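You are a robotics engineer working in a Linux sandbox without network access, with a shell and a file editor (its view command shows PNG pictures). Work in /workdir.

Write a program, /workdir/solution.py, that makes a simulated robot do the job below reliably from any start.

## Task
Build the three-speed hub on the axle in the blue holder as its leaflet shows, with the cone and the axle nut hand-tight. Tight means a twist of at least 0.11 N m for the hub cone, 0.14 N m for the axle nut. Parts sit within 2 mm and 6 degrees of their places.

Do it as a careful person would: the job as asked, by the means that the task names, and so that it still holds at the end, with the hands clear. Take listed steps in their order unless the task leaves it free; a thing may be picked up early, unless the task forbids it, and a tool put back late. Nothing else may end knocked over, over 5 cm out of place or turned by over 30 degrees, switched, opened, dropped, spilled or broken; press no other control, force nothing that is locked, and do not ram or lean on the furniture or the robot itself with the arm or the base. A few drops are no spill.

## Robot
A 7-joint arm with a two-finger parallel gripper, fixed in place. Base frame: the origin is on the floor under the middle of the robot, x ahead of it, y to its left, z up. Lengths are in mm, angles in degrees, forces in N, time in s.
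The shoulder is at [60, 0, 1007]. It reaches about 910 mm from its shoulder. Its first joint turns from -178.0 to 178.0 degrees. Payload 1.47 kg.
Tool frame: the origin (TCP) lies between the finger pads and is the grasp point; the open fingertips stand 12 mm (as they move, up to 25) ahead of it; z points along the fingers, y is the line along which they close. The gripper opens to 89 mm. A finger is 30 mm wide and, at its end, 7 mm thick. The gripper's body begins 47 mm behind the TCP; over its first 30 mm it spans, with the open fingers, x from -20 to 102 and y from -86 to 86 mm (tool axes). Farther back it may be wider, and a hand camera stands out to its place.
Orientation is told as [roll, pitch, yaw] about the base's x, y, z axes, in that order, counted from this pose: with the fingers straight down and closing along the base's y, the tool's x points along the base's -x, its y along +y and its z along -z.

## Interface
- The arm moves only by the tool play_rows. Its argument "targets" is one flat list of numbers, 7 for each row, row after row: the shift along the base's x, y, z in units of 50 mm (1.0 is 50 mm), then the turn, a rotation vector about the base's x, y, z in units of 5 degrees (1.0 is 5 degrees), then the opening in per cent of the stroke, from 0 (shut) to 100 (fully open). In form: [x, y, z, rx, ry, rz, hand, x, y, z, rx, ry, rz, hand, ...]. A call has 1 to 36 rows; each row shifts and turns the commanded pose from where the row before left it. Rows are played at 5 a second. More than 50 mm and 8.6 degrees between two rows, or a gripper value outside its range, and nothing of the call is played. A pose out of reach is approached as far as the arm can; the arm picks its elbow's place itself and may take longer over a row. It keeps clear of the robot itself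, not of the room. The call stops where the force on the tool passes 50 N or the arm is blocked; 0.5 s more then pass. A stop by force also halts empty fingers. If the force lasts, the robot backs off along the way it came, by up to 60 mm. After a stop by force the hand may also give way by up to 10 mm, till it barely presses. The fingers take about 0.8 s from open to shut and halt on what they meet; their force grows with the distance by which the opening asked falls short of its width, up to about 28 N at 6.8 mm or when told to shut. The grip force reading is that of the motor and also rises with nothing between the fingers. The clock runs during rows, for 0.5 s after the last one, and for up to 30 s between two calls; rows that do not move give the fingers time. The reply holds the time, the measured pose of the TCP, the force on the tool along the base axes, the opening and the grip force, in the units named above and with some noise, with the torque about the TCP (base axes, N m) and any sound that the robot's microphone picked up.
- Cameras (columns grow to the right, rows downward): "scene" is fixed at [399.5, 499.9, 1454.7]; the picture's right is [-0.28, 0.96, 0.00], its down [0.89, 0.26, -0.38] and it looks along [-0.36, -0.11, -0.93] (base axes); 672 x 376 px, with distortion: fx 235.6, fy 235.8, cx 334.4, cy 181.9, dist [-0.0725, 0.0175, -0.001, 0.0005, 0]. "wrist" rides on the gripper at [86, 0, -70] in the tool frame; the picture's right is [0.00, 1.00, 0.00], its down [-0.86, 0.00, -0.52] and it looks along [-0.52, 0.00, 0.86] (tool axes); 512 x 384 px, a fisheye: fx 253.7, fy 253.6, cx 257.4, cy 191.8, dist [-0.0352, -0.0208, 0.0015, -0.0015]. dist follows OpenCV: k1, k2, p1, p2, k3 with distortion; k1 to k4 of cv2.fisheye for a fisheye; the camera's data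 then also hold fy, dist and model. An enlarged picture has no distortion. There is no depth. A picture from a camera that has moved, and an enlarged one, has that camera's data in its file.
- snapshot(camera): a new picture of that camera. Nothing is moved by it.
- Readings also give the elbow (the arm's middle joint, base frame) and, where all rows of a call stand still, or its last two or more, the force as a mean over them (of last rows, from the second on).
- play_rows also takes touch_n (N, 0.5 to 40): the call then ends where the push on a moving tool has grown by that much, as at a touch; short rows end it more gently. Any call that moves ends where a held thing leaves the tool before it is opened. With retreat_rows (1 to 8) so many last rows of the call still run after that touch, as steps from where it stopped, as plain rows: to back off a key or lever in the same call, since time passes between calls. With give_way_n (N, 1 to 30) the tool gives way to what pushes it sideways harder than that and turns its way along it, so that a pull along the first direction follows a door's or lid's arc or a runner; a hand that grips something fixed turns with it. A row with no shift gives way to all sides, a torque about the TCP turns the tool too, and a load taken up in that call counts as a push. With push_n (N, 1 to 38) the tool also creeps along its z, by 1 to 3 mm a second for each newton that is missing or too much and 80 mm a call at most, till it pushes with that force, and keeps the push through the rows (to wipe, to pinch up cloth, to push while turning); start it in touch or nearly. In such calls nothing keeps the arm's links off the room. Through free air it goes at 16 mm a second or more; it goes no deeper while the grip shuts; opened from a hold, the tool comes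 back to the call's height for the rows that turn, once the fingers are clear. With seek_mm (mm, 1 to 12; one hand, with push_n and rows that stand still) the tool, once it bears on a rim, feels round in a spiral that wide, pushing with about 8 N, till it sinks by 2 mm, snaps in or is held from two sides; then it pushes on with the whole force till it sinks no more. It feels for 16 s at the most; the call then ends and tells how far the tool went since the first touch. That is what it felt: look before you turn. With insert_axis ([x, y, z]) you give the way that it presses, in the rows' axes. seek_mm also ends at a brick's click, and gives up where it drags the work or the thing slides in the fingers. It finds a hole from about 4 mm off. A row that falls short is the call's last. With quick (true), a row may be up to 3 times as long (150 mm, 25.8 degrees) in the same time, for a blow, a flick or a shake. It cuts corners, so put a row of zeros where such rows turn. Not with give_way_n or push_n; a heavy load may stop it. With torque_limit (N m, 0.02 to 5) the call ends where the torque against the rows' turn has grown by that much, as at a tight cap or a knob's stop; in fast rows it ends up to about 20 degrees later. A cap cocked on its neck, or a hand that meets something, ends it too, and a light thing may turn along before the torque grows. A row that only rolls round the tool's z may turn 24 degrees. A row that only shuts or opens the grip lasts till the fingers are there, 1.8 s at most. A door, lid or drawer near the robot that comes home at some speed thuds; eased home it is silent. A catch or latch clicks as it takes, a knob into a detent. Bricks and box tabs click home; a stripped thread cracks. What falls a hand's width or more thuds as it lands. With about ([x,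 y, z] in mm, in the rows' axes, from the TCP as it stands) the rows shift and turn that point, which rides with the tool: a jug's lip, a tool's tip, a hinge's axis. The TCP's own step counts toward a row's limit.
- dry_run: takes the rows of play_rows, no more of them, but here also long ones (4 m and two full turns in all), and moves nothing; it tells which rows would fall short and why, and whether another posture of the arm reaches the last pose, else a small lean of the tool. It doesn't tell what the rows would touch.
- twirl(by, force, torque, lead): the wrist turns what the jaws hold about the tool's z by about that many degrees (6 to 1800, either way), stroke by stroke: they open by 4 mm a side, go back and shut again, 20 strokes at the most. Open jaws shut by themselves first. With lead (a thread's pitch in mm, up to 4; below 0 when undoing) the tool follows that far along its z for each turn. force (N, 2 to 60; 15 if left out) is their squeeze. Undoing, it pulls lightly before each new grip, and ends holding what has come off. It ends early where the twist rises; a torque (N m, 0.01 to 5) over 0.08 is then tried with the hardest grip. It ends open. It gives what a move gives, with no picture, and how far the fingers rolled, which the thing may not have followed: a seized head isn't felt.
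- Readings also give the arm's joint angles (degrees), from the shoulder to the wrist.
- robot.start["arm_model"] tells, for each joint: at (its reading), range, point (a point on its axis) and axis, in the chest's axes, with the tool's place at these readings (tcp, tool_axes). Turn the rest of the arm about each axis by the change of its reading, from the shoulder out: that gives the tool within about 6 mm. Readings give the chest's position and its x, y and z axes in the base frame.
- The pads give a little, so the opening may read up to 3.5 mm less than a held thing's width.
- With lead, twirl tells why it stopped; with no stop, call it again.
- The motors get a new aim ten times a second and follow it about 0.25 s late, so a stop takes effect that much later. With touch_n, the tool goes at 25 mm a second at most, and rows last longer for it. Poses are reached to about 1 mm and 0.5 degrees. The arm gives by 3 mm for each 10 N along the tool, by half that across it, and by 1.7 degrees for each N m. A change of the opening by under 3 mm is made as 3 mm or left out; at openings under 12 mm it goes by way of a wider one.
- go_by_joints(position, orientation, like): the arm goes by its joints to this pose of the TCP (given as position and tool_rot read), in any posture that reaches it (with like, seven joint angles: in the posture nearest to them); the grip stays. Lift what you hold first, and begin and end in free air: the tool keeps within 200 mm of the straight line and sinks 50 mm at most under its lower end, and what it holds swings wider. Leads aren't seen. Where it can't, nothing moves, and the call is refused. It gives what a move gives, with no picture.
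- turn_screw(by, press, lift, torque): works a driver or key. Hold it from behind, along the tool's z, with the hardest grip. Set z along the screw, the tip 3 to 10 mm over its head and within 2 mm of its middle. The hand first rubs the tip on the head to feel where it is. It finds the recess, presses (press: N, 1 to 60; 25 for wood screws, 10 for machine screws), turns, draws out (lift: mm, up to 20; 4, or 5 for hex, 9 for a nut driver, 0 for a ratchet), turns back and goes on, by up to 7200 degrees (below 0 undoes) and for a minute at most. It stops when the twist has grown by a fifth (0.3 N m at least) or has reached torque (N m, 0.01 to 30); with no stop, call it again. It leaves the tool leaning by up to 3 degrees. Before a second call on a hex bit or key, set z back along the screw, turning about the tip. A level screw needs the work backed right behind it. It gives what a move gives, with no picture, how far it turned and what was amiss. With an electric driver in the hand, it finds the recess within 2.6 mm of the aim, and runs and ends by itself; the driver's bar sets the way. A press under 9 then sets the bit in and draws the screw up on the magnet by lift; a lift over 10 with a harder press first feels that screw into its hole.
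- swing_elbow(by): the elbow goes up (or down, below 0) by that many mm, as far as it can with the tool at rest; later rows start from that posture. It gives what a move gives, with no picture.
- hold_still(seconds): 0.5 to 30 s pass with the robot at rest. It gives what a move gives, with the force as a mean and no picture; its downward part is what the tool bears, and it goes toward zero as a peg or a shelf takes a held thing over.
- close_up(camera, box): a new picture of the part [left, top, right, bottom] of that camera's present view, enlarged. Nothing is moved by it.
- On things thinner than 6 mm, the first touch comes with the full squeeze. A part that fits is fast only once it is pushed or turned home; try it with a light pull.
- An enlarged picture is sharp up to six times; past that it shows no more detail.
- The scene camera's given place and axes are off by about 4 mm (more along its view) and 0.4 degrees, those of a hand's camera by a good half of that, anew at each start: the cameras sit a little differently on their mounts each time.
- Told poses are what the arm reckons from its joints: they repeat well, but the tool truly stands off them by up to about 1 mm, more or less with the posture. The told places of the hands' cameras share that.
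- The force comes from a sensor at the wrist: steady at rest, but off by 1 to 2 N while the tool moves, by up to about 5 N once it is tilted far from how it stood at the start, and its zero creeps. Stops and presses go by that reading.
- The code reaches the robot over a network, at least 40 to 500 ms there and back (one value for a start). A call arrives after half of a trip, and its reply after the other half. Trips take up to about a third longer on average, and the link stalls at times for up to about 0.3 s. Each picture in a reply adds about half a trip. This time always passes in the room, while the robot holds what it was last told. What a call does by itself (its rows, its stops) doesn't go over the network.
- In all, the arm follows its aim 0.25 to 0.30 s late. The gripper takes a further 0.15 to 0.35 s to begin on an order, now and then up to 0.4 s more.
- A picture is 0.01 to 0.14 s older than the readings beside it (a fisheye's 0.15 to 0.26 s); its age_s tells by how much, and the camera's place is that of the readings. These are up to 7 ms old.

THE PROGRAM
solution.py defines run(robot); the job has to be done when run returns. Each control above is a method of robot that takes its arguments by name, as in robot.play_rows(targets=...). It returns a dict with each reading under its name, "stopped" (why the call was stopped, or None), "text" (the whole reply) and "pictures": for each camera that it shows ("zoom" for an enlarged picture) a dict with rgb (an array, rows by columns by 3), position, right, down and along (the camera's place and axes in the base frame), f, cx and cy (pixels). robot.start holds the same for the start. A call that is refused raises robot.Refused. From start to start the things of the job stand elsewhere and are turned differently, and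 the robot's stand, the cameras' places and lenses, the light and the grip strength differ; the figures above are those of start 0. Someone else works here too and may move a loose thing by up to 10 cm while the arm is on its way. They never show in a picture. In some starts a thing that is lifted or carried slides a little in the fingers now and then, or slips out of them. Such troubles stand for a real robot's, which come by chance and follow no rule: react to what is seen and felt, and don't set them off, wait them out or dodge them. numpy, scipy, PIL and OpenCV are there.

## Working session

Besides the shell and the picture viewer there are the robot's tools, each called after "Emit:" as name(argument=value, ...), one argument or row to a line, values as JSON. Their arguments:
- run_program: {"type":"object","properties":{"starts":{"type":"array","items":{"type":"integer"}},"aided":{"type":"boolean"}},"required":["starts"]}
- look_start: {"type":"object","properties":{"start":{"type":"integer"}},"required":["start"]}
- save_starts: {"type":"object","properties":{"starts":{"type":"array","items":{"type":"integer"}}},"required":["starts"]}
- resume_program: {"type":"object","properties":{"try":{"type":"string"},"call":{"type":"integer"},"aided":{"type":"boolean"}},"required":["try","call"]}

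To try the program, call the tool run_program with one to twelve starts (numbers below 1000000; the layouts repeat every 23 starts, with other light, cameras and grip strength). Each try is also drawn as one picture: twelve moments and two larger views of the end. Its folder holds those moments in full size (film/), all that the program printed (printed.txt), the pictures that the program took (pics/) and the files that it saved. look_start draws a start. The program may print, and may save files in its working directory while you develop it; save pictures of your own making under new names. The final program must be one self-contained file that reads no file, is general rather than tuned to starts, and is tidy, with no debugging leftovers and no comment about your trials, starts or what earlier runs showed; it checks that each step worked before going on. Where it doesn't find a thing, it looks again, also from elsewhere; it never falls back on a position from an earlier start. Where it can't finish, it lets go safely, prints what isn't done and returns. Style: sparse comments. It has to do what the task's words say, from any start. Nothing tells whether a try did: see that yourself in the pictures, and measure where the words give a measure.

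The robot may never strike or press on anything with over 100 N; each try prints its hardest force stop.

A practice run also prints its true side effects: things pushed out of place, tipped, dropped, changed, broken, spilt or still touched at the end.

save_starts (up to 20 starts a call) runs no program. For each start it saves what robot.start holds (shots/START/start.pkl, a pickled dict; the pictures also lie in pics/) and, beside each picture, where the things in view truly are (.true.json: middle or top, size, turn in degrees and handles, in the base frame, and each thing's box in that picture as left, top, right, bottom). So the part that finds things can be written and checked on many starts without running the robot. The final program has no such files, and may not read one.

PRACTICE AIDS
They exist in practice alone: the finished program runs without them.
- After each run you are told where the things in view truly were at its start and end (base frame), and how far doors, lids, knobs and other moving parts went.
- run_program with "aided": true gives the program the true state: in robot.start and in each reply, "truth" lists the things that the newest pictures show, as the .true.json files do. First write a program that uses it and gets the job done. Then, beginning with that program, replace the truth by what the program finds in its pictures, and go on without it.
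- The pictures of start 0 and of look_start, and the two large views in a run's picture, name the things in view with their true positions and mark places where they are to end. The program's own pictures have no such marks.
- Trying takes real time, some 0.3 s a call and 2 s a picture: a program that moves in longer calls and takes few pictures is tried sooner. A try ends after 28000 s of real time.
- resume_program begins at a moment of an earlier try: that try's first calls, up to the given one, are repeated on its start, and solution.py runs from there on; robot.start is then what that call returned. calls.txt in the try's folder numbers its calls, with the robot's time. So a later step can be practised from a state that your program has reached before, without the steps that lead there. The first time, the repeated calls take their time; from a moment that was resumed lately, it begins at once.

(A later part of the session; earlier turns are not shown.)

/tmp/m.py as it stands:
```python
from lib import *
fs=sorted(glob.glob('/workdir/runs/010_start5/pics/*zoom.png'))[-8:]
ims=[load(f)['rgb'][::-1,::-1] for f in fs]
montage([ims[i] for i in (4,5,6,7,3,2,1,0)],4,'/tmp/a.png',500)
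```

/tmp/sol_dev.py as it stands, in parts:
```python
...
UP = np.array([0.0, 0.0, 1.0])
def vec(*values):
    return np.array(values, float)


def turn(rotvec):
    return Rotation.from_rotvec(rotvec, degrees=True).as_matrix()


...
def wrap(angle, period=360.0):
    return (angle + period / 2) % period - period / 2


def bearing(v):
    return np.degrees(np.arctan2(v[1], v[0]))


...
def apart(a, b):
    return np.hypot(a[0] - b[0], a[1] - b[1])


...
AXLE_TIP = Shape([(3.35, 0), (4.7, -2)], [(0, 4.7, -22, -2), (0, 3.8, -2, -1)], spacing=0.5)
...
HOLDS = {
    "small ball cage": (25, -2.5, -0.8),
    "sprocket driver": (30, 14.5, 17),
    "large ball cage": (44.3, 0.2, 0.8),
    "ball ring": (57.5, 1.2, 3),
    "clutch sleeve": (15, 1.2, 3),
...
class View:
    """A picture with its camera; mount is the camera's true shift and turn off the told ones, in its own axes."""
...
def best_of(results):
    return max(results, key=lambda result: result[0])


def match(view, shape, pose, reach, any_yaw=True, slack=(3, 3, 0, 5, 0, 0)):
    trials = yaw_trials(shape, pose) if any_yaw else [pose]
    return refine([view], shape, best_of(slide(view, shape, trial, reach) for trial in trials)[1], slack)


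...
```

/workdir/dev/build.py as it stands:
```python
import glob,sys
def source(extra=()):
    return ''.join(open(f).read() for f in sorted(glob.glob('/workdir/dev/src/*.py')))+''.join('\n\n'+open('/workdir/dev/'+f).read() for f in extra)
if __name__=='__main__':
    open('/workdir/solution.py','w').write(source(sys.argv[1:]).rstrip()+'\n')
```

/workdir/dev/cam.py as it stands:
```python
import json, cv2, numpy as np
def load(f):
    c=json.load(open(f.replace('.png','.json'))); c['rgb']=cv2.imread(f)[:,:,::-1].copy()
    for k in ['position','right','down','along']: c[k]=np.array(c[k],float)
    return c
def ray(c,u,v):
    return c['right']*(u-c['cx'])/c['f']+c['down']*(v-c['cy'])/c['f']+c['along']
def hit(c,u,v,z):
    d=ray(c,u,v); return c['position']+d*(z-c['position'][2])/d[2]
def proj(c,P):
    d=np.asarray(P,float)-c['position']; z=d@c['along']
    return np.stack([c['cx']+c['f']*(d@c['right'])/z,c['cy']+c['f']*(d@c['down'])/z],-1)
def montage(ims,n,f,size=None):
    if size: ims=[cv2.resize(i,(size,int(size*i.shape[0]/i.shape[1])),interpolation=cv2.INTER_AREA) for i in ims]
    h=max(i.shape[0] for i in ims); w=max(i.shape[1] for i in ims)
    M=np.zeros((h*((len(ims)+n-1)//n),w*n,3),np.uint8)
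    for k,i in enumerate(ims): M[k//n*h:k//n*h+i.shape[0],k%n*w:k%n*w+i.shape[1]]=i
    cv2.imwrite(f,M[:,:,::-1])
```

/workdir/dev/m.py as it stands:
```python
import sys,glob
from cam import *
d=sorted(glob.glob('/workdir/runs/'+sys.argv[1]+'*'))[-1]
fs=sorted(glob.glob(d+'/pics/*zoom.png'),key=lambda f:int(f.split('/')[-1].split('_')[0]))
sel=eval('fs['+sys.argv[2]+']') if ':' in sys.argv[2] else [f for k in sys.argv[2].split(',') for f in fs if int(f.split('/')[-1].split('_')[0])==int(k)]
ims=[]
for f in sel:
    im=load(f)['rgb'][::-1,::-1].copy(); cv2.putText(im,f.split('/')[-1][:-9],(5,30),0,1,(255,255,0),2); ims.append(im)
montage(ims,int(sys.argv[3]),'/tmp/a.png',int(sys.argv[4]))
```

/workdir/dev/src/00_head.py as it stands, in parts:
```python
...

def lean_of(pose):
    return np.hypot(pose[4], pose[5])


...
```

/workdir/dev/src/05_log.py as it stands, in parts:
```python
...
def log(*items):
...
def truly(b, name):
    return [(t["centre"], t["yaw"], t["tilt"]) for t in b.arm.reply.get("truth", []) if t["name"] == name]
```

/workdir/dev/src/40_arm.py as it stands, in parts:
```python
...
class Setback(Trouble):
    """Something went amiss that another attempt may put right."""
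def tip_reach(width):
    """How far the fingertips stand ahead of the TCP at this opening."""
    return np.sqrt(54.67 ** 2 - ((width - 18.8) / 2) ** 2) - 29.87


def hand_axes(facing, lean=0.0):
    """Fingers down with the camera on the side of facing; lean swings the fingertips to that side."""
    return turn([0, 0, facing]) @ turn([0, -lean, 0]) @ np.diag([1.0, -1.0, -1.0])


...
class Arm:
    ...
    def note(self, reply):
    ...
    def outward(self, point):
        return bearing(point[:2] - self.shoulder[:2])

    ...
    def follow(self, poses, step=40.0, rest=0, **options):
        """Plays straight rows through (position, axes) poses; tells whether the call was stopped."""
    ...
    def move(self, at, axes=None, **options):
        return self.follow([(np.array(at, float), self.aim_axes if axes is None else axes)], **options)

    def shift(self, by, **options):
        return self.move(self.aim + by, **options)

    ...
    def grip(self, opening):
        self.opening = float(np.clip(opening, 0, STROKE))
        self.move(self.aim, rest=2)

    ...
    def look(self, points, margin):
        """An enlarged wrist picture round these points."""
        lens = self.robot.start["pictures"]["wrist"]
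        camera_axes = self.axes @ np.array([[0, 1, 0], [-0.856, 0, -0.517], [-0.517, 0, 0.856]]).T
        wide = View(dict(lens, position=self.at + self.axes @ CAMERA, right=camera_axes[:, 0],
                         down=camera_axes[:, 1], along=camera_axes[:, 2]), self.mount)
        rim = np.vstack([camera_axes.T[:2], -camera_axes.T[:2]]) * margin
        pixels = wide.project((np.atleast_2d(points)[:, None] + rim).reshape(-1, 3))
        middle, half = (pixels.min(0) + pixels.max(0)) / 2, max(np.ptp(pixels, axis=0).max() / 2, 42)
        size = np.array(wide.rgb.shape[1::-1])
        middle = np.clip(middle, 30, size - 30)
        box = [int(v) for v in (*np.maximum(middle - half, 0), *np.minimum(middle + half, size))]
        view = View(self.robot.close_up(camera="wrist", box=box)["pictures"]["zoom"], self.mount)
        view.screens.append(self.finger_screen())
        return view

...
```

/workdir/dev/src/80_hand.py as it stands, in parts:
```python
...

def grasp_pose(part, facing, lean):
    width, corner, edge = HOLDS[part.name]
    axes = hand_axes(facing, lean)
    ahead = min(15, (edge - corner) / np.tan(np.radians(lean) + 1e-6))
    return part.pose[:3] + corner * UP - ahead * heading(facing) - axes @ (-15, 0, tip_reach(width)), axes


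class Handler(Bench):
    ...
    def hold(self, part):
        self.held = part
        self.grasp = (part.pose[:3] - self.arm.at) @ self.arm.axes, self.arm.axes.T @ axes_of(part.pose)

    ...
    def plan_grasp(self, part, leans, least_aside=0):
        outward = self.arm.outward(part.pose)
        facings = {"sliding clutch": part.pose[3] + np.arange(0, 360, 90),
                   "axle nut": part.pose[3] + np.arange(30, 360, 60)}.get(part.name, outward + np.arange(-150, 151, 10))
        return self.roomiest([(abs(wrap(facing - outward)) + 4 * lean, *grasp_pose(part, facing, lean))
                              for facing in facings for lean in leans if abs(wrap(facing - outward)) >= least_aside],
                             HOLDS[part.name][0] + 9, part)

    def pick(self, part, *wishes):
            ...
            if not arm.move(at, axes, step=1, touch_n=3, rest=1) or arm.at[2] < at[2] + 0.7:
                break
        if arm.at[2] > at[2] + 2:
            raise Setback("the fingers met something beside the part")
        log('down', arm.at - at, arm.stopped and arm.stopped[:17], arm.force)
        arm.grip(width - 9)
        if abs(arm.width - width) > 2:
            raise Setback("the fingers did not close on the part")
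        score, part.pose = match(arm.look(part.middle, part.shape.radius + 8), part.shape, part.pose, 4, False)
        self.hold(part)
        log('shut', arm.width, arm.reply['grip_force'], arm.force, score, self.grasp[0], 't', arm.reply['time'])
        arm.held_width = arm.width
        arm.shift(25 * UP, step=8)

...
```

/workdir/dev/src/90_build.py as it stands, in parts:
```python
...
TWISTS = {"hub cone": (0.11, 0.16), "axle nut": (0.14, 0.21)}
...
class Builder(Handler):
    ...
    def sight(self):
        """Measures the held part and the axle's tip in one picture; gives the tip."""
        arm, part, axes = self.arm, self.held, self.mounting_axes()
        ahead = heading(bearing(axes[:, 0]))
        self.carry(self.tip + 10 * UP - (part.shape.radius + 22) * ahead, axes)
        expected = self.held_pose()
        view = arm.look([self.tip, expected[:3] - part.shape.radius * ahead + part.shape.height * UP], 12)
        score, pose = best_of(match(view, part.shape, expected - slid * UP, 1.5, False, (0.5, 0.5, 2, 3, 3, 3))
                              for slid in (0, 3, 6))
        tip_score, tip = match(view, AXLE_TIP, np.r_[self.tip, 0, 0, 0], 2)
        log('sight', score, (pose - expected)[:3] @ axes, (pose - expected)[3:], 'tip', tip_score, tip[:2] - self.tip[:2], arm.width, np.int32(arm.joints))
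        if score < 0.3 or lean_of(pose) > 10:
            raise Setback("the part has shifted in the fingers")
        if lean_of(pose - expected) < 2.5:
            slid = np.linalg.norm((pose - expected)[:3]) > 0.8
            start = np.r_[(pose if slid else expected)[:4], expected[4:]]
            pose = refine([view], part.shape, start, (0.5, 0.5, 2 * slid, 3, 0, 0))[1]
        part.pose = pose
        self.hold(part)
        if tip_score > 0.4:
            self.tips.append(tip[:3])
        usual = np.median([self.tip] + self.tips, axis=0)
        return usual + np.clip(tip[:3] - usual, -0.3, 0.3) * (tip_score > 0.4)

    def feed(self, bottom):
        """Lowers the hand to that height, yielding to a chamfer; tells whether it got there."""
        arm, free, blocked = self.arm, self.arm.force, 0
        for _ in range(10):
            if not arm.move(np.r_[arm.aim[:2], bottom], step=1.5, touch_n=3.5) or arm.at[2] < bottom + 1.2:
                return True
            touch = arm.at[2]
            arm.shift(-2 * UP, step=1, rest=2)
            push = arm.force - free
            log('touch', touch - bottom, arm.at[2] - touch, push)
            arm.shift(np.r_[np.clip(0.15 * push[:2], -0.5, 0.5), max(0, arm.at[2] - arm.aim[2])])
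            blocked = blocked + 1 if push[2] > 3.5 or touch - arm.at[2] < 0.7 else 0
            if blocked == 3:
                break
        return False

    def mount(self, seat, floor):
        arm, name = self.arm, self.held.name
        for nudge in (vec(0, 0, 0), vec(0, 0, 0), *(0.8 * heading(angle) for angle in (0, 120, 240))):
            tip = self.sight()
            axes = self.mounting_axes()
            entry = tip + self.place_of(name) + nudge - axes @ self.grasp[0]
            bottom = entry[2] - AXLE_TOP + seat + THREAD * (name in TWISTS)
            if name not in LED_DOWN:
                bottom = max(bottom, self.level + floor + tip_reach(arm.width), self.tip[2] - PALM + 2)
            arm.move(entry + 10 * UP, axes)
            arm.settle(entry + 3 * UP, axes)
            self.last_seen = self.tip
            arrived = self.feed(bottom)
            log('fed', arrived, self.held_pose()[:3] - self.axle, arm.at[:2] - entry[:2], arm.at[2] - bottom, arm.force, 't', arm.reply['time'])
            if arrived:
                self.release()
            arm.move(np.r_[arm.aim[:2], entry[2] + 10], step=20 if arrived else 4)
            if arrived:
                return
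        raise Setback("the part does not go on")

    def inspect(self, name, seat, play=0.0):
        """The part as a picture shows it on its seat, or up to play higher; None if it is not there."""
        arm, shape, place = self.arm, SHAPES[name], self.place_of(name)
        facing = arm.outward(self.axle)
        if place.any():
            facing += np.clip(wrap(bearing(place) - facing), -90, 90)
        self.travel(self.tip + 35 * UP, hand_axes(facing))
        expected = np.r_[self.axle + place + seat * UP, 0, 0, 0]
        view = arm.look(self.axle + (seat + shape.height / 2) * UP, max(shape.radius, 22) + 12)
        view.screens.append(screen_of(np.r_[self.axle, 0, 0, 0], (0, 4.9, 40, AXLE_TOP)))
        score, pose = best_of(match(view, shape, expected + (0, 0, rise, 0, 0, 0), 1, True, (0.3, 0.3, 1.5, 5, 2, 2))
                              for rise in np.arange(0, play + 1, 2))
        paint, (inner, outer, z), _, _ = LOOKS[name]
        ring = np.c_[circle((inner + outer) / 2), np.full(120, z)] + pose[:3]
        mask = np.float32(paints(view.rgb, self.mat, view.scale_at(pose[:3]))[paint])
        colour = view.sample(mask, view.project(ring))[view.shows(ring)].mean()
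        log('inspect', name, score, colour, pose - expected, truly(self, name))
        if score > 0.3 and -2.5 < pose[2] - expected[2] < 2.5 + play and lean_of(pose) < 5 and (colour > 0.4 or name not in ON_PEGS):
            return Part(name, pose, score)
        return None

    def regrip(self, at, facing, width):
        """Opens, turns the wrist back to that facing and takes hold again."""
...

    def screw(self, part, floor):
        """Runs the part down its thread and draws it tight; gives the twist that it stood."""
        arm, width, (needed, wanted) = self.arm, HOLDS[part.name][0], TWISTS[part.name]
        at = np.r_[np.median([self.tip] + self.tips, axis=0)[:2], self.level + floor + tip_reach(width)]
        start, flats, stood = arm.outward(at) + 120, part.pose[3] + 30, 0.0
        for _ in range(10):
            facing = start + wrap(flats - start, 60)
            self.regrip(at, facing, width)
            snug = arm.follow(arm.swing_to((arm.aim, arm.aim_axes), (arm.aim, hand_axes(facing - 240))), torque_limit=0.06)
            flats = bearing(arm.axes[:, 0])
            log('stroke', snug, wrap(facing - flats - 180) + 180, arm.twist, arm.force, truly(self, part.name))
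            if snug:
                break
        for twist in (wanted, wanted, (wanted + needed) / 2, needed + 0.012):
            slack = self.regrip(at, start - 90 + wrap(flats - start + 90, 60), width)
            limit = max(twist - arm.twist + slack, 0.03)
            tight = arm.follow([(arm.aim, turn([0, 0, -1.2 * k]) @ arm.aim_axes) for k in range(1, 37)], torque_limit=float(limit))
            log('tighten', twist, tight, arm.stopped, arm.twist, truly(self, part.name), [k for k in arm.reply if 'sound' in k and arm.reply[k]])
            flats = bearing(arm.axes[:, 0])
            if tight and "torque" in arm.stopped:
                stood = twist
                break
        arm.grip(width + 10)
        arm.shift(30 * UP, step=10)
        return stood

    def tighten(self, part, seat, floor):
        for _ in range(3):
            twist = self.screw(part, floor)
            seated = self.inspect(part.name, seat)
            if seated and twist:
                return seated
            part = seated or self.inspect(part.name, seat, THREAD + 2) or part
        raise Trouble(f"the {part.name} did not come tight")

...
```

```bash
cd /workdir/dev; cat > ed.py <<'EOF'
import glob
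def sub(a,b,c=1):
    fs=[f for f in sorted(glob.glob('/workdir/dev/src/*.py')) if a in open(f).read()]
    assert len(fs)==1,(len(fs),a)
    s=open(fs[0]).read(); assert c!=1 or s.count(a)==1,('many',a); open(fs[0],'w').write(s.replace(a,b))
def between(a,z,b):
    fs=[f for f in sorted(glob.glob('/workdir/dev/src/*.py')) if a in open(f).read()]
    assert len(fs)==1,(len(fs),a)
    s=open(fs[0]).read(); i=s.index(a); j=s.index(z,i+len(a)) if z else len(s); open(fs[0],'w').write(s[:i]+b+s[j:])
EOF
python3 - <<'EOF'
from ed import *
sub('''def lean_of(pose):''','''def raised(pose, by):
    return pose + vec(0, 0, by, 0, 0, 0)


def lean_of(pose):''')
sub("expected - slid * UP","raised(expected, -slid)")
sub("expected + (0, 0, rise, 0, 0, 0)","raised(expected, rise)")
EOF
python3 build.py; tail -5 ../runs/023_start20/log.txt
```

```text
loose sun gear 0.69 [425.90 -25.53 741.00 9.75 0.00 0.00]
STEP 0 small ball cage t=53.9
near small ball cage 0.71 [414.61 272.91 760.00 0.00] [[0]] [1 11 35 132 -10 39 -32]
down [-0.01 0.19 -0.11] None [0.00 0.00 0.30]
shut 24.70 27.80 [0.10 -0.10 0.00] 0.64 [0.26 0.26 22.30] t 80.70
```

Emit:
run_program(
  starts=[20],
  aided=true,
)

```text
start 20: the program ran to its end; ended at 1091 s after 600 calls; force stops 0; side effects: none; picture: runs/024_start20/film.png
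truly, at the start (base frame, mm): small ball cage middle [414.0, 273.0, 761.0], turned -84.0 degrees; sprocket driver middle [496.0, 369.0, 753.0], turned 118.0 degrees; large ball cage middle [632.0, 16.0, 743.0], turned -144.0 degrees; ball ring middle [519.0, 218.0, 747.0], turned -177.0 degrees; clutch sleeve middle [687.0, 281.0, 745.0], turned -113.0 degrees; sliding clutch middle [611.0, 171.0, 744.0], turned 8.0 degrees; planet carrier middle [465.0, 35.0, 751.0], turned 59.0 degrees; planet gear middle [341.0, -139.0, 744.0], turned 125.0 degrees; planet gear middle [356.0, 103.0, 744.0], turned -171.0 degrees; gear ring middle [428.0, -189.0, 746.0], turned 117.0 degrees; carrier cover middle [475.0, -72.0, 745.0], turned 88.0 degrees; thrust washer middle [424.0, 181.0, 760.0], turned -84.0 degrees; hub shell middle [574.0, -83.0, 774.0], turned 112.0 degrees; small ball cage middle [419.0, 227.0, 761.0], turned -84.0 degrees; lock washer middle [429.0, 135.0, 760.0], turned -84.0 degrees; hub cone middle [541.0, -240.0, 747.0], turned -170.0 degrees
truly, at the end (base frame, mm): sprocket driver middle [540.0, 35.0, 795.0], turned 83.0 degrees; hub shell middle [540.0, 35.0, 835.0], turned 125.0 degrees; lock washer middle [610.0, -101.0, 741.0], turned -113.0 degrees; hub cone middle [540.0, 35.0, 870.0], turned -128.0 degrees; axle nut middle [406.0, -89.0, 744.0], turned -69.0 degrees; hub leaflet middle [789.0, 35.0, 873.0], turned -90.0 degrees; long peg board middle [422.0, 204.0, 751.0], turned -84.0 degrees
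sprocket driver: the part is not where it was
lock washer: the part does not go on
lock washer: the fingers met something beside the part
lock washer: the fingers met something beside the part
lock washer: the fingers met something beside the part
lock washer: the fingers met something beside the part
lock washer: the fingers met something beside the part
Stopped: the lock washer could not be fitted. Not done: lock washer, axle nut.
```

```bash
cd /workdir/dev; grep -vE "^(loose|cal|holder|down|near)" ../runs/024_start20/log.txt | cut -c1-190
```

```text
mount [0.31 0.80 0.53 -0.02 0.03 -0.12] [540.62 35.52 740.90 0.15 0.08 0.02] [0.71 0.72 0.72 0.65 0.73]
STEP 0 small ball cage t=53.2
shut 24.70 27.50 [0.10 0.00 0.50] 0.65 [0.03 0.12 22.50] t 79.70
sight 0.61 [-0.62 -0.48 0.29] [0.00 -0.28 0.70] tip 0.55 [-0.55 0.24] 24.70 [-14 -1 18 125 0 55 0]
fed True [-0.36 0.69 82.66] [0.18 0.41] -0.90 [0.10 0.20 0.20] t 103.20
inspect small ball cage 0.79 0.81 [0.36 -0.05 0.22 0.00 0.25 0.48] [[[540.00 35.00 788.00] -156.00 0] [[419.00 227.00 761.00] -84.00 0]]
STEP 1 sprocket driver t=107.6
SETBACK the part is not where it was [-44.32 335.08 78.80] 53.50 None t=112.4
shut 29.50 23.50 [-0.10 0.40 0.20] 0.45 [0.47 0.08 38.60] t 131.80
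sight 0.51 [-0.29 0.01 -0.21] [-0.11 0.16 0.34] tip 0.65 [-0.20 0.09] 29.50 [-19 -7 22 129 3 58 -2]
fed True [0.22 0.12 66.70] [0.48 0.17] -0.70 [0.40 -0.40 -1.50] t 156.60
inspect sprocket driver 0.62 1.00 [0.27 -0.38 -0.13 3.57 0.14 -0.14] [[[540.00 35.00 795.00] 83.00 0]]
STEP 2 large ball cage t=161.2
shut 43.90 22.70 [0.30 -0.10 1.50] 0.66 [0.30 -0.28 23.50] t 172.80
set down [607.87 267.32 764.40] -0.00
shut 43.90 27.80 [-0.10 0.00 3.00] 0.76 [-14.83 -0.35 24.20] t 196.50
sight 0.75 [0.03 0.43 -0.24] [0.00 -0.15 0.85] tip 0.66 [0.17 -0.03] 43.90 [28 2 -3 125 -44 61 116]
fed True [0.39 -0.12 54.69] [0.23 -0.14] -0.60 [0.40 -0.30 0.20] t 220.70
inspect large ball cage 0.59 0.70 [0.88 0.02 -0.02 0.00 0.01 0.16] [[[541.00 35.00 798.00] -91.00 0]]
STEP 3 ball ring t=227.6
shut 58.10 21.90 [0.10 -0.60 1.20] 0.58 [-13.71 -0.04 23.81] t 238.00
sight 0.58 [-0.37 0.22 -0.03] [0.00 0.24 0.75] tip 0.56 [0.05 -0.22] 58.10 [29 3 -3 125 -44 61 117]
fed True [0.32 0.35 51.49] [0.31 0.54] -0.40 [0.00 0.00 0.80] t 261.30
inspect ball ring 0.60 1.00 [0.25 0.49 -0.16 0.00 0.07 0.24] [[[540.00 36.00 799.00] 153.00 0]]
STEP 4 clutch sleeve t=268.1
shut 14.90 21.70 [0.60 -0.10 0.50] 0.69 [-0.59 -0.32 26.00] t 280.80
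sight 0.64 [-0.68 0.20 0.21] [0.00 0.01 0.75] tip 0.63 [-0.18 -0.25] 14.90 [17 0 -13 124 0 56 0]
fed True [-0.23 0.18 79.00] [-0.10 0.47] -1.00 [0.60 0.20 0.00] t 310.40
inspect clutch sleeve 0.69 1.00 [-0.07 0.26 0.07 0.00 0.13 0.08] [[[540.00 35.00 813.00] 132.00 0]]
STEP 5 sliding clutch t=314.8
shut 34.10 22.40 [0.80 0.60 0.80] 0.54 [-0.22 0.27 24.70] t 325.70
sight 0.56 [-0.98 -0.29 0.60] [0.19 -0.19 0.86] tip 0.48 [0.01 0.04] 34.10 [19 -2 -15 126 0 55 0]
touch 67.30 -0.10 [-2.10 -0.30 3.90]
fed True [-0.37 -0.05 80.49] [-0.33 -0.13] -0.10 [0.80 0.30 -0.10] t 347.00
inspect sliding clutch 0.57 1.00 [0.00 0.41 -0.48 4.07 -0.18 1.42] [[[540.00 35.00 823.00] 4.00 0]]
STEP 6 planet carrier t=351.5
shut 49.20 23.80 [0.70 -1.30 2.10] 0.59 [0.97 -0.30 22.60] t 365.20
sight 0.66 [0.18 0.18 -0.48] [-0.20 0.03 0.24] tip 0.54 [-0.28 -0.20] 49.20 [9 -3 -5 128 0 55 0]
fed True [0.10 0.15 86.90] [0.31 0.30] 0.20 [1.10 -0.50 0.20] t 391.20
inspect planet carrier 0.64 0.93 [0.16 0.00 0.23 56.97 0.09 -0.04] [[[540.00 35.00 838.00] -93.00 0]]
STEP 7 sun gear t=395.7
shut 14.90 19.30 [0.60 0.10 0.60] 0.53 [0.02 -0.19 26.00] t 406.20
sight 0.50 [-1.65 0.20 1.67] [0.10 0.04 0.81] tip 0.60 [-0.09 -0.26] 14.90 [13 -1 -9 124 0 55 0]
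touch 10.93 -2.20 [-0.10 0.00 0.10]
fed True [-0.38 -0.47 106.99] [-0.39 -0.17] -0.07 [0.90 0.20 0.40] t 422.20
inspect sun gear 0.37 1.00 [-0.38 -0.36 -0.33 18.16 -0.13 0.07] [[[540.00 35.00 838.00] 108.00 0]]
STEP 8 planet gear t=426.4
shut 13.70 19.10 [0.70 0.10 0.40] 0.61 [-0.20 -0.35 26.10] t 437.80
sight 0.43 [0.21 0.47 -0.22] [0.10 0.49 -0.32] tip 0.73 [-0.24 -0.54] 13.70 [2 1 -1 122 0 56 -55]
fed True [8.09 11.70 101.20] [0.22 -0.37] -0.24 [0.50 0.00 0.20] t 455.70
inspect planet gear 0.35 1.00 [0.01 0.07 0.31 22.34 -1.08 0.16] [[[548.00 48.00 838.00] 48.00 0] [[341.00 -139.00 744.00] 125.00 0] [[356.00 103.00 744.00] -171.00 0]]
STEP 9 planet gear t=459.7
shut 13.70 20.20 [0.30 0.00 -0.10] 0.58 [-1.16 0.19 25.00] t 470.30
sight 0.56 [-1.70 -0.12 2.24] [-0.15 0.46 1.24] tip 0.62 [-0.24 0.10] 13.70 [1 0 3 124 0 55 7]
fed True [-15.36 0.51 100.13] [-0.38 -0.31] -0.74 [0.30 -0.10 0.70] t 490.30
inspect planet gear 0.40 0.94 [-0.14 0.35 0.52 13.99 -0.03 1.03] [[[341.00 -139.00 744.00] 125.00 0] [[525.00 36.00 838.00] 168.00 0]]
STEP 10 planet gear t=497.2
shut 13.70 19.60 [0.40 -0.10 0.60] 0.58 [-0.77 -0.21 25.80] t 510.20
sight 0.62 [0.15 0.25 -0.08] [0.12 0.21 0.20] tip 0.61 [0.39 -0.30] 13.70 [-16 3 24 120 -1 56 71]
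fed True [7.07 -13.24 101.20] [0.14 0.23] -0.54 [0.30 -0.10 0.30] t 532.50
inspect planet gear 0.40 1.00 [0.26 -0.60 0.99 12.75 0.73 1.02] [[[548.00 48.00 838.00] 48.00 0] [[547.00 22.00 838.00] 90.00 0] [[525.00 36.00 838.00] 168.00 0]]
STEP 11 gear ring t=536.7
shut 50.40 22.50 [0.30 -0.20 1.20] 0.39 [-0.49 0.04 24.40] t 547.90
sight 0.48 [-0.24 -0.46 0.49] [0.00 0.06 0.52] tip 0.56 [-0.07 0.08] 50.40 [-16 -4 20 128 1 55 -1]
fed True [0.35 0.04 90.40] [0.37 -0.04] 0.60 [0.70 -0.10 0.90] t 569.30
inspect gear ring 0.54 1.00 [-0.12 0.11 0.48 0.00 0.40 0.20] [[[540.00 35.00 836.00] 149.00 0]]
STEP 12 carrier cover t=573.7
shut 19.70 22.10 [0.40 -0.10 0.60] 0.56 [-0.57 0.02 28.40] t 583.90
sight 0.57 [0.15 -0.01 0.19] [0.22 -0.07 0.03] tip 0.45 [-0.00 -0.36] 19.70 [-17 -1 17 124 0 56 -48]
fed True [0.00 -0.20 106.20] [-0.07 0.22] 0.10 [0.90 0.00 -0.30] t 597.70
inspect carrier cover 0.63 0.95 [0.25 -0.23 0.72 57.26 0.13 0.21] [[[540.00 35.00 848.00] 147.00 0]]
STEP 13 thrust washer t=602.9
shut 21.60 27.60 [0.10 -0.20 0.60] 0.61 [-0.53 -0.22 21.10] t 614.40
sight 0.66 [-1.64 0.04 2.34] [0.00 -1.09 1.98] tip 0.53 [-0.25 0.07] 21.60 [-16 -1 20 125 0 55 0]
fed True [-0.15 -0.25 112.39] [0.06 -0.36] -0.31 [-0.20 -0.30 0.90] t 628.40
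inspect thrust washer 0.74 1.00 [0.51 -0.09 0.26 0.00 0.10 0.51] [[[541.00 35.00 854.00] -96.00 0]]
STEP 14 hub shell t=632.6
shut 36.00 27.20 [0.80 -0.80 3.00] 0.59 [-0.79 -0.41 83.00] t 644.20
sight 0.59 [0.34 0.23 0.22] [0.00 0.16 -0.22] tip 0.62 [-0.13 -0.23] 36.00 [-16 -10 19 124 3 65 -2]
fed True [0.17 -0.41 61.30] [0.15 -0.05] -0.10 [0.30 -0.40 -1.60] t 664.70
inspect hub shell 0.64 0.98 [0.82 -0.40 0.24 0.00 0.03 -0.11] [[[540.00 35.00 835.00] 125.00 0]]
STEP 15 small ball cage t=669.5
shut 24.70 28.00 [0.30 -0.20 0.40] 0.58 [-0.67 -0.35 22.50] t 680.60
sight 0.61 [-0.76 0.59 -0.08] [0.00 -0.82 0.85] tip 0.53 [-0.20 -0.38] 24.70 [-16 -1 20 125 0 55 0]
fed True [-0.33 0.17 131.47] [-0.13 0.59] -0.72 [0.30 -0.60 0.70] t 692.40
inspect small ball cage 0.50 0.93 [-0.88 -0.39 -0.82 0.00 -1.32 -2.59] [[[540.00 35.00 788.00] -155.00 0] [[541.00 35.00 862.00] -111.00 0]]
STEP 16 hub cone t=696.4
shut 22.80 22.80 [0.40 -0.60 0.90] 0.60 [-0.22 0.27 29.10] t 707.80
sight 0.58 [-0.22 -0.45 -0.15] [0.00 -0.30 -0.01] tip 0.41 [0.24 -0.30] 22.80 [-16 -2 20 125 0 56 0]
touch 22.94 -1.40 [-0.20 0.20 0.10]
touch 18.44 -2.10 [0.10 -0.20 0.20]
fed True [0.07 -0.33 126.30] [-0.12 -0.03] 0.14 [0.20 -0.40 0.50] t 725.40
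inspect hub cone 0.54 1.00 [1.17 0.01 4.36 0.00 0.04 -3.30] [[[540.00 35.00 872.00] -140.00 0]]
regrip [-0.51 0.19 -0.57] 22.80 27.60 -0.01 -0.03 [-1.60 -2.10 1.10]
stroke True 35.60 -0.03 [0.30 -0.70 0.50] [[[540.00 35.00 872.00] -175.00 0]]
regrip [0.09 -0.21 0.13] 22.80 27.80 0.00 0.00 [0.70 -0.80 0.50]
tighten 0.16 False None -0.01 [[[540.00 35.00 872.00] 142.00 0]] []
regrip [-0.01 -0.21 -0.07] 22.80 28.50 -0.02 -0.01 [0.00 -0.50 0.60]
tighten 0.16 False None 0.00 [[[540.00 35.00 872.00] 99.00 0]] []
regrip [-0.51 -0.41 -0.17] 22.80 28.00 -0.02 -0.01 [0.40 -1.40 0.90]
tighten 0.14 False None 0.01 [[[540.00 35.00 872.00] 56.00 0]] []
regrip [-0.01 -0.01 0.13] 22.80 27.30 -0.01 -0.02 [1.00 -1.00 1.20]
tighten 0.12 False None 0.00 [[[540.00 35.00 872.00] 13.00 0]] []
inspect hub cone 0.51 1.00 [-0.93 -0.00 1.46 0.00 0.45 0.36] [[[540.00 35.00 872.00] 13.00 0]]
regrip [-0.01 -0.21 -0.57] 22.80 27.70 -0.02 0.00 [0.40 -0.70 1.10]
stroke False 240.20 -0.02 [1.20 0.00 0.80] [[[540.00 35.00 871.00] 133.00 0]]
regrip [-0.61 0.19 -0.17] 22.80 28.00 -0.03 -0.01 [-2.20 -1.30 1.50]
stroke False 240.50 0.00 [-1.00 -3.60 0.60] [[[540.00 35.00 871.00] -107.00 0]]
regrip [-0.41 0.09 -0.87] 22.80 27.90 -0.01 -0.04 [-0.40 -1.60 0.60]
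stroke False 239.90 0.00 [1.60 -0.40 1.00] [[[540.00 35.00 870.00] 13.00 0]]
regrip [-0.51 -0.01 -0.37] 22.80 28.00 -0.02 0.00 [-0.20 -1.30 0.70]
stroke True 134.00 -0.12 [-0.10 -0.20 0.70] [[[540.00 35.00 870.00] -121.00 0]]
regrip [-0.21 -0.41 -0.27] 22.80 27.80 -0.01 0.00 [0.50 -0.30 0.60]
tighten 0.16 True stopped in row 7: the torque grew by the amount asked; the commanded pose is now the measured one 0.02 [[[540.00 35.00 870.00] -128.00 0]] []
inspect hub cone 0.52 1.00 [-0.16 -0.13 0.03 0.00 -0.55 0.02] [[[540.00 35.00 870.00] -128.00 0]]
STEP 17 lock washer t=900.6
shut 19.90 22.10 [0.50 -0.40 0.50] 0.53 [-0.29 -0.44 21.40] t 910.90
sight 0.52 [-2.45 -0.07 2.49] [0.00 0.33 2.29] tip 0.45 [-0.20 -0.07] 19.90 [-3 -1 7 126 0 54 0]
touch 9.30 0.00 [-1.80 -0.20 3.60]
touch 9.00 0.00 [-1.90 -0.50 3.60]
touch 8.80 0.00 [-1.80 -0.40 3.40]
fed False [-1.04 0.17 147.70] [-0.91 0.16] 8.80 [0.10 -0.20 0.80] t 929.40
sight 0.55 [-1.68 0.17 1.91] [0.00 0.25 3.55] tip 0.46 [0.10 0.19] 19.90 [-2 0 6 125 0 55 0]
touch 10.80 0.00 [-1.60 -0.40 3.70]
touch 10.80 0.00 [-1.70 -0.10 3.70]
touch 10.50 -0.20 [-2.40 -0.30 3.60]
fed False [-1.29 -0.09 147.00] [-1.42 -0.26] 10.20 [0.20 -0.40 0.60] t 945.40
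sight 0.54 [0.57 0.24 -0.60] [0.00 0.15 -0.03] tip 0.44 [0.07 -0.13] 19.90 [-2 -3 6 128 0 50 0]
touch 10.60 0.00 [-1.20 -0.10 4.00]
touch 10.50 0.00 [-0.90 -0.10 3.90]
touch 10.40 0.00 [-0.70 -0.30 3.80]
fed False [0.00 -0.27 148.01] [-0.90 -0.15] 10.40 [0.10 -0.30 1.00] t 965.60
sight 0.52 [0.50 0.01 -0.50] [0.00 -0.34 0.98] tip 0.42 [0.25 -0.36] 19.90 [-2 -3 6 128 0 50 0]
touch 9.90 0.00 [-4.00 -1.30 4.20]
touch 9.90 -0.10 [-1.50 -0.10 3.50]
touch 9.40 0.00 [-1.40 0.00 3.50]
fed False [-1.16 -0.23 147.01] [-1.02 -0.57] 9.40 [0.20 -0.10 1.00] t 981.90
sight 0.53 [0.45 0.31 -0.51] [0.00 -0.14 1.06] tip 0.43 [0.19 -0.39] 19.90 [-2 -3 6 128 0 50 0]
touch 10.50 0.00 [-1.40 -0.20 3.90]
touch 10.60 -0.10 [-1.20 -0.30 3.50]
touch 10.70 -0.40 [0.50 0.50 3.40]
fed False [-0.21 -1.67 147.82] [0.05 -0.58] 10.20 [-0.30 -0.80 3.40] t 1001.80
SETBACK the part does not go on [0.88 -0.62 184.60] 19.90 None t=1004.0
set down [610.37 -100.62 765.29] 3.72
inspect lock washer 0.31 0.00 [1.40 0.85 0.60 0.00 1.59 3.29] [[[610.00 -101.00 741.00] -113.00 0]]
SETBACK the fingers met something beside the part [70.68 -135.92 24.90] 28.80 stopped in row 4: the force on the tool changed by as much as was asked; the commanded pose now lies on the row'
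SETBACK the fingers met something beside the part [70.68 -136.42 25.00] 28.80 stopped in row 3: the force on the tool changed by as much as was asked; the commanded pose now lies on the row'
SETBACK the fingers met something beside the part [70.38 -136.22 24.80] 28.30 stopped in row 4: the force on the tool changed by as much as was asked; the commanded pose now lies on the row'
SETBACK the fingers met something beside the part [70.58 -136.42 24.80] 28.30 stopped in row 3: the force on the tool changed by as much as was asked; the commanded pose now lies on the row'
SETBACK the fingers met something beside the part [70.58 -136.52 24.90] 28.30 stopped in row 4: the force on the tool changed by as much as was asked; the commanded pose now lies on the row'
```

```bash
cd /workdir/dev; grep -E "^near" ../runs/024_start20/log.txt | cut -c1-60 | head -22 | awk '{printf "%s | ", $0}' | sed -E 's/\[[^|]*//g'; python3 - <<'EOF'
from ed import *
sub('''        view = View(self.robot.close_up(camera="wrist", box=box)["pictures"]["zoom"], self.mount)
''','''        self.note(self.robot.close_up(camera="wrist", box=box))
        view = View(self.reply["pictures"]["zoom"], self.mount)
''')
sub('''def grasp_pose(part, facing, lean):
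    width, corner, edge = HOLDS[part.name]
    axes = hand_axes(facing, lean)
    ahead = min(15, (edge - corner) / np.tan(np.radians(lean) + 1e-6))
''','''def grasp_pose(part, facing, lean, level):
    width, corner, edge = HOLDS[part.name]
    if corner < 0 and part.pose[2] < level + 4:
        corner, edge = 0.2, 0.5
    axes = hand_axes(facing, lean)
    ahead = min(15, (edge - corner) / np.tan(np.radians(lean) + 1e-6))
''')
sub("*grasp_pose(part, facing, lean))","*grasp_pose(part, facing, lean, self.level))")
between("        score, pose = best_of(match(view, part.shape, raised(expected, -slid)","        part.pose = pose\n",'''        score, pose = match(view, part.shape, expected, 1.5, False)
        log('sight', score, part.score, (pose - expected)[:3] @ axes, arm.width, np.int32(arm.joints))
        if score < 0.75 * part.score or apart(pose, expected) > 1:
            score, pose = best_of(match(view, part.shape, raised(expected, -slid), 0.7, False, (0.3, 0.3, 2, 3, 3, 3))
                                  for slid in range(-2, 10))
            log('SLID', score, (pose - expected)[:3] @ axes, (pose - expected)[3:], truly(self, part.name), expected)
        if score < 0.3 or lean_of(pose) > 10:
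            raise Setback("the part has shifted in the fingers")
        tip_score, tip = match(view, AXLE_TIP, np.r_[self.tip, 0, 0, 0], 2)
        log('tip', tip_score, tip[:2] - self.tip[:2])
''')
sub("        part.pose = pose\n        self.hold(part)","        part.pose, part.score = pose, score\n        self.hold(part)")
sub("        score, part.pose = match(arm.look(part.middle, part.shape.radius + 8)","        part.score, part.pose = match(arm.look(part.middle, part.shape.radius + 8)")
sub("arm.force, score, self.grasp[0]","arm.force, part.score, self.grasp[0]")
between("    def feed(self","    def mount(",'''    def feed(self, bottom):
        """Lowers the hand to that height, yielding to a chamfer; tells whether it got there."""
        arm, free, blocked = self.arm, self.arm.force, 0
        for _ in range(12):
            if not arm.move(np.r_[arm.aim[:2], bottom], step=2, touch_n=3.5) or arm.at[2] < bottom + 1.2:
                return True
            touch = arm.at[2]
            arm.shift(-2 * UP, step=1, rest=2)
            push = arm.force - free
            log('touch', touch - bottom, arm.at[2] - touch, push)
            aside = np.hypot(*push[:2])
            if push[2] > 3.5 or touch - arm.at[2] < 0.7:
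                blocked += 1 if aside > 1 else 2
            arm.shift(np.r_[0.6 * push[:2] / max(aside, 1.5), max(0, arm.at[2] - arm.aim[2])])
            if blocked >= 5:
                break
        return False

''')
between("    def screw(self","    def tighten(",'''    def draw_tight(self, slack, wanted):
        """Turns on in small steps; gives the highest twist read at rest."""
        arm, most = self.arm, 0.0
        for count in range(16):
            arm.move(arm.aim, turn([0, 0, -3]) @ arm.aim_axes)
            most = max(most, arm.twist - slack)
            log('  twist', arm.twist - slack, arm.width, [arm.reply[k] for k in arm.reply if 'sound' in k])
            if most >= wanted or (count >= 5 and most < 0.05):
                break
        return most

    def screw(self, part, floor):
        """Runs the part down its thread and draws it tight; gives the twist that it stood."""
        arm, width, (needed, wanted) = self.arm, HOLDS[part.name][0], TWISTS[part.name]
        at = np.r_[np.median([self.tip] + self.tips, axis=0)[:2], self.level + floor + tip_reach(width)]
        flats, most, snug, pulls = part.pose[3] + 30, 0.0, False, 0
        for _ in range(20):
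            start = arm.outward(at) + (30 if snug else 120)
            facing = start + wrap(flats - start, 60)
            slack = self.regrip(at, facing, width)
            if snug:
                twist = self.draw_tight(slack, wanted)
                snug = twist >= 0.05
                most, pulls = (max(most, twist), pulls + 1) if snug else (0.0, 0)
            else:
                snug = arm.follow([(arm.aim, hand_axes(facing - 5 * k)) for k in range(1, 49)], torque_limit=0.07)
            flats = bearing(arm.axes[:, 0])
            log('stroke', snug, wrap(facing - flats - 180) + 180, arm.twist, arm.force, truly(self, part.name))
            if pulls >= (2 if most >= wanted else 3):
                break
        arm.grip(width + 10)
        arm.shift(30 * UP, step=10)
        return most

''')
sub("            if seated and twist:\n","            if seated and twist > TWISTS[part.name][0] + 0.01:\n                print(f\"The {part.name} stands a twist of {twist:.2f} N m.\")\n")
sub("arm, width, (needed, wanted) = self.arm, HOLDS[part.name][0], TWISTS[part.name]","arm, width, wanted = self.arm, HOLDS[part.name][0], TWISTS[part.name][1]")
EOF
cat > lg.sh <<'EOF'
#!/bin/bash
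# lg.sh RUN regex
for d in /workdir/runs/$1*; do echo "== $(basename $d)"; grep -E "$2" $d/log.txt | sed -E 's/; the commanded pose.*(t=[0-9.]+)$/ \1/; s/([0-9]\.[0-9])0/\1/g; s/\.0([] ])/\1/g' | cut -c1-${3:-170}; done
EOF
chmod +x lg.sh; python3 resume.py 024 696.4
```

```text
near small ball cage 0.72 | near sprocket driver 0.03 | near sprocket driver 0.60 | near large ball cage 0.71 | near large ball cage 0.77 | near ball ring 0.63 | near clutch sleeve 0.76 | near sliding clutch 0.62 | near planet carrier 0.63 | near sun gear 0.55 | near planet gear 0.61 | near planet gear 0.56 | near planet gear 0.59 | near gear ring 0.51 | near carrier cover 0.69 | near thrust washer 0.74 | near hub shell 0.62 | near small ball cage 0.72 | near hub cone 0.73 | near lock washer 0.68 | near lock washer 0.70 | near lock washer 0.70 | 024_start20 ['377', '696.4', 's', 'play_rows'] 696.4
```

```bash
cd /workdir/dev; grep -E "driver" ../runs/024_start20/log.txt | head -5; python3 m.py 024 18:22 4 350
```

```text
loose sprocket driver 1.05 [496.36 370.48 740.90 17.70 0.00 0.00]
STEP 1 sprocket driver t=107.6
near sprocket driver 0.03 [498.86 376.45 740.90 36.27] [[0]] [12 33 32 101 -22 51 14]
near sprocket driver 0.60 [586.72 368.00 740.90 17.54] [[0]] [14 46 28 79 -23 60 12]
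inspect sprocket driver 0.62 1.00 [0.27 -0.38 -0.13 3.57 0.14 -0.14] [[[540.00 35.00 795.00] 83.00 0]]
```

View /tmp/a.png

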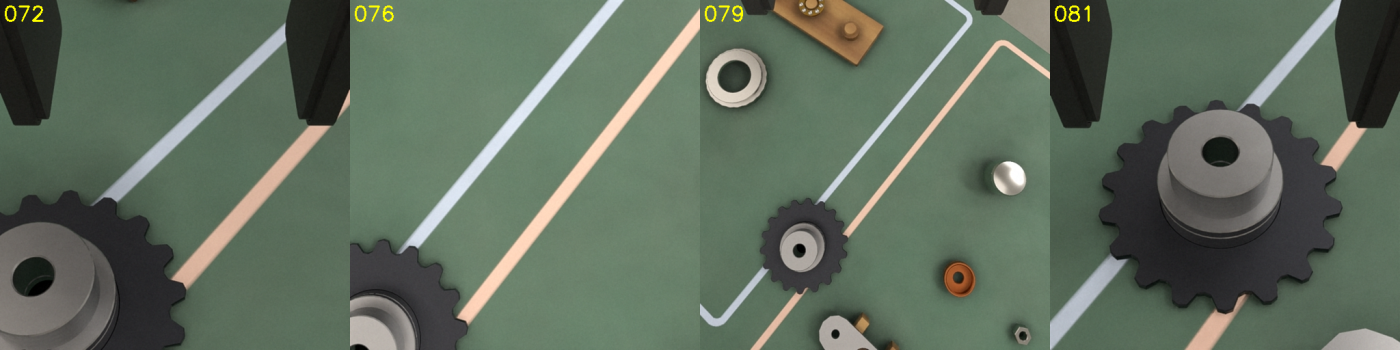

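```bash
cd /workdir/dev; python3 build.py
python3 -m pyflakes ../solution.py 2>&1 | head
```

```text
python3.13: No module named pyflakes
```

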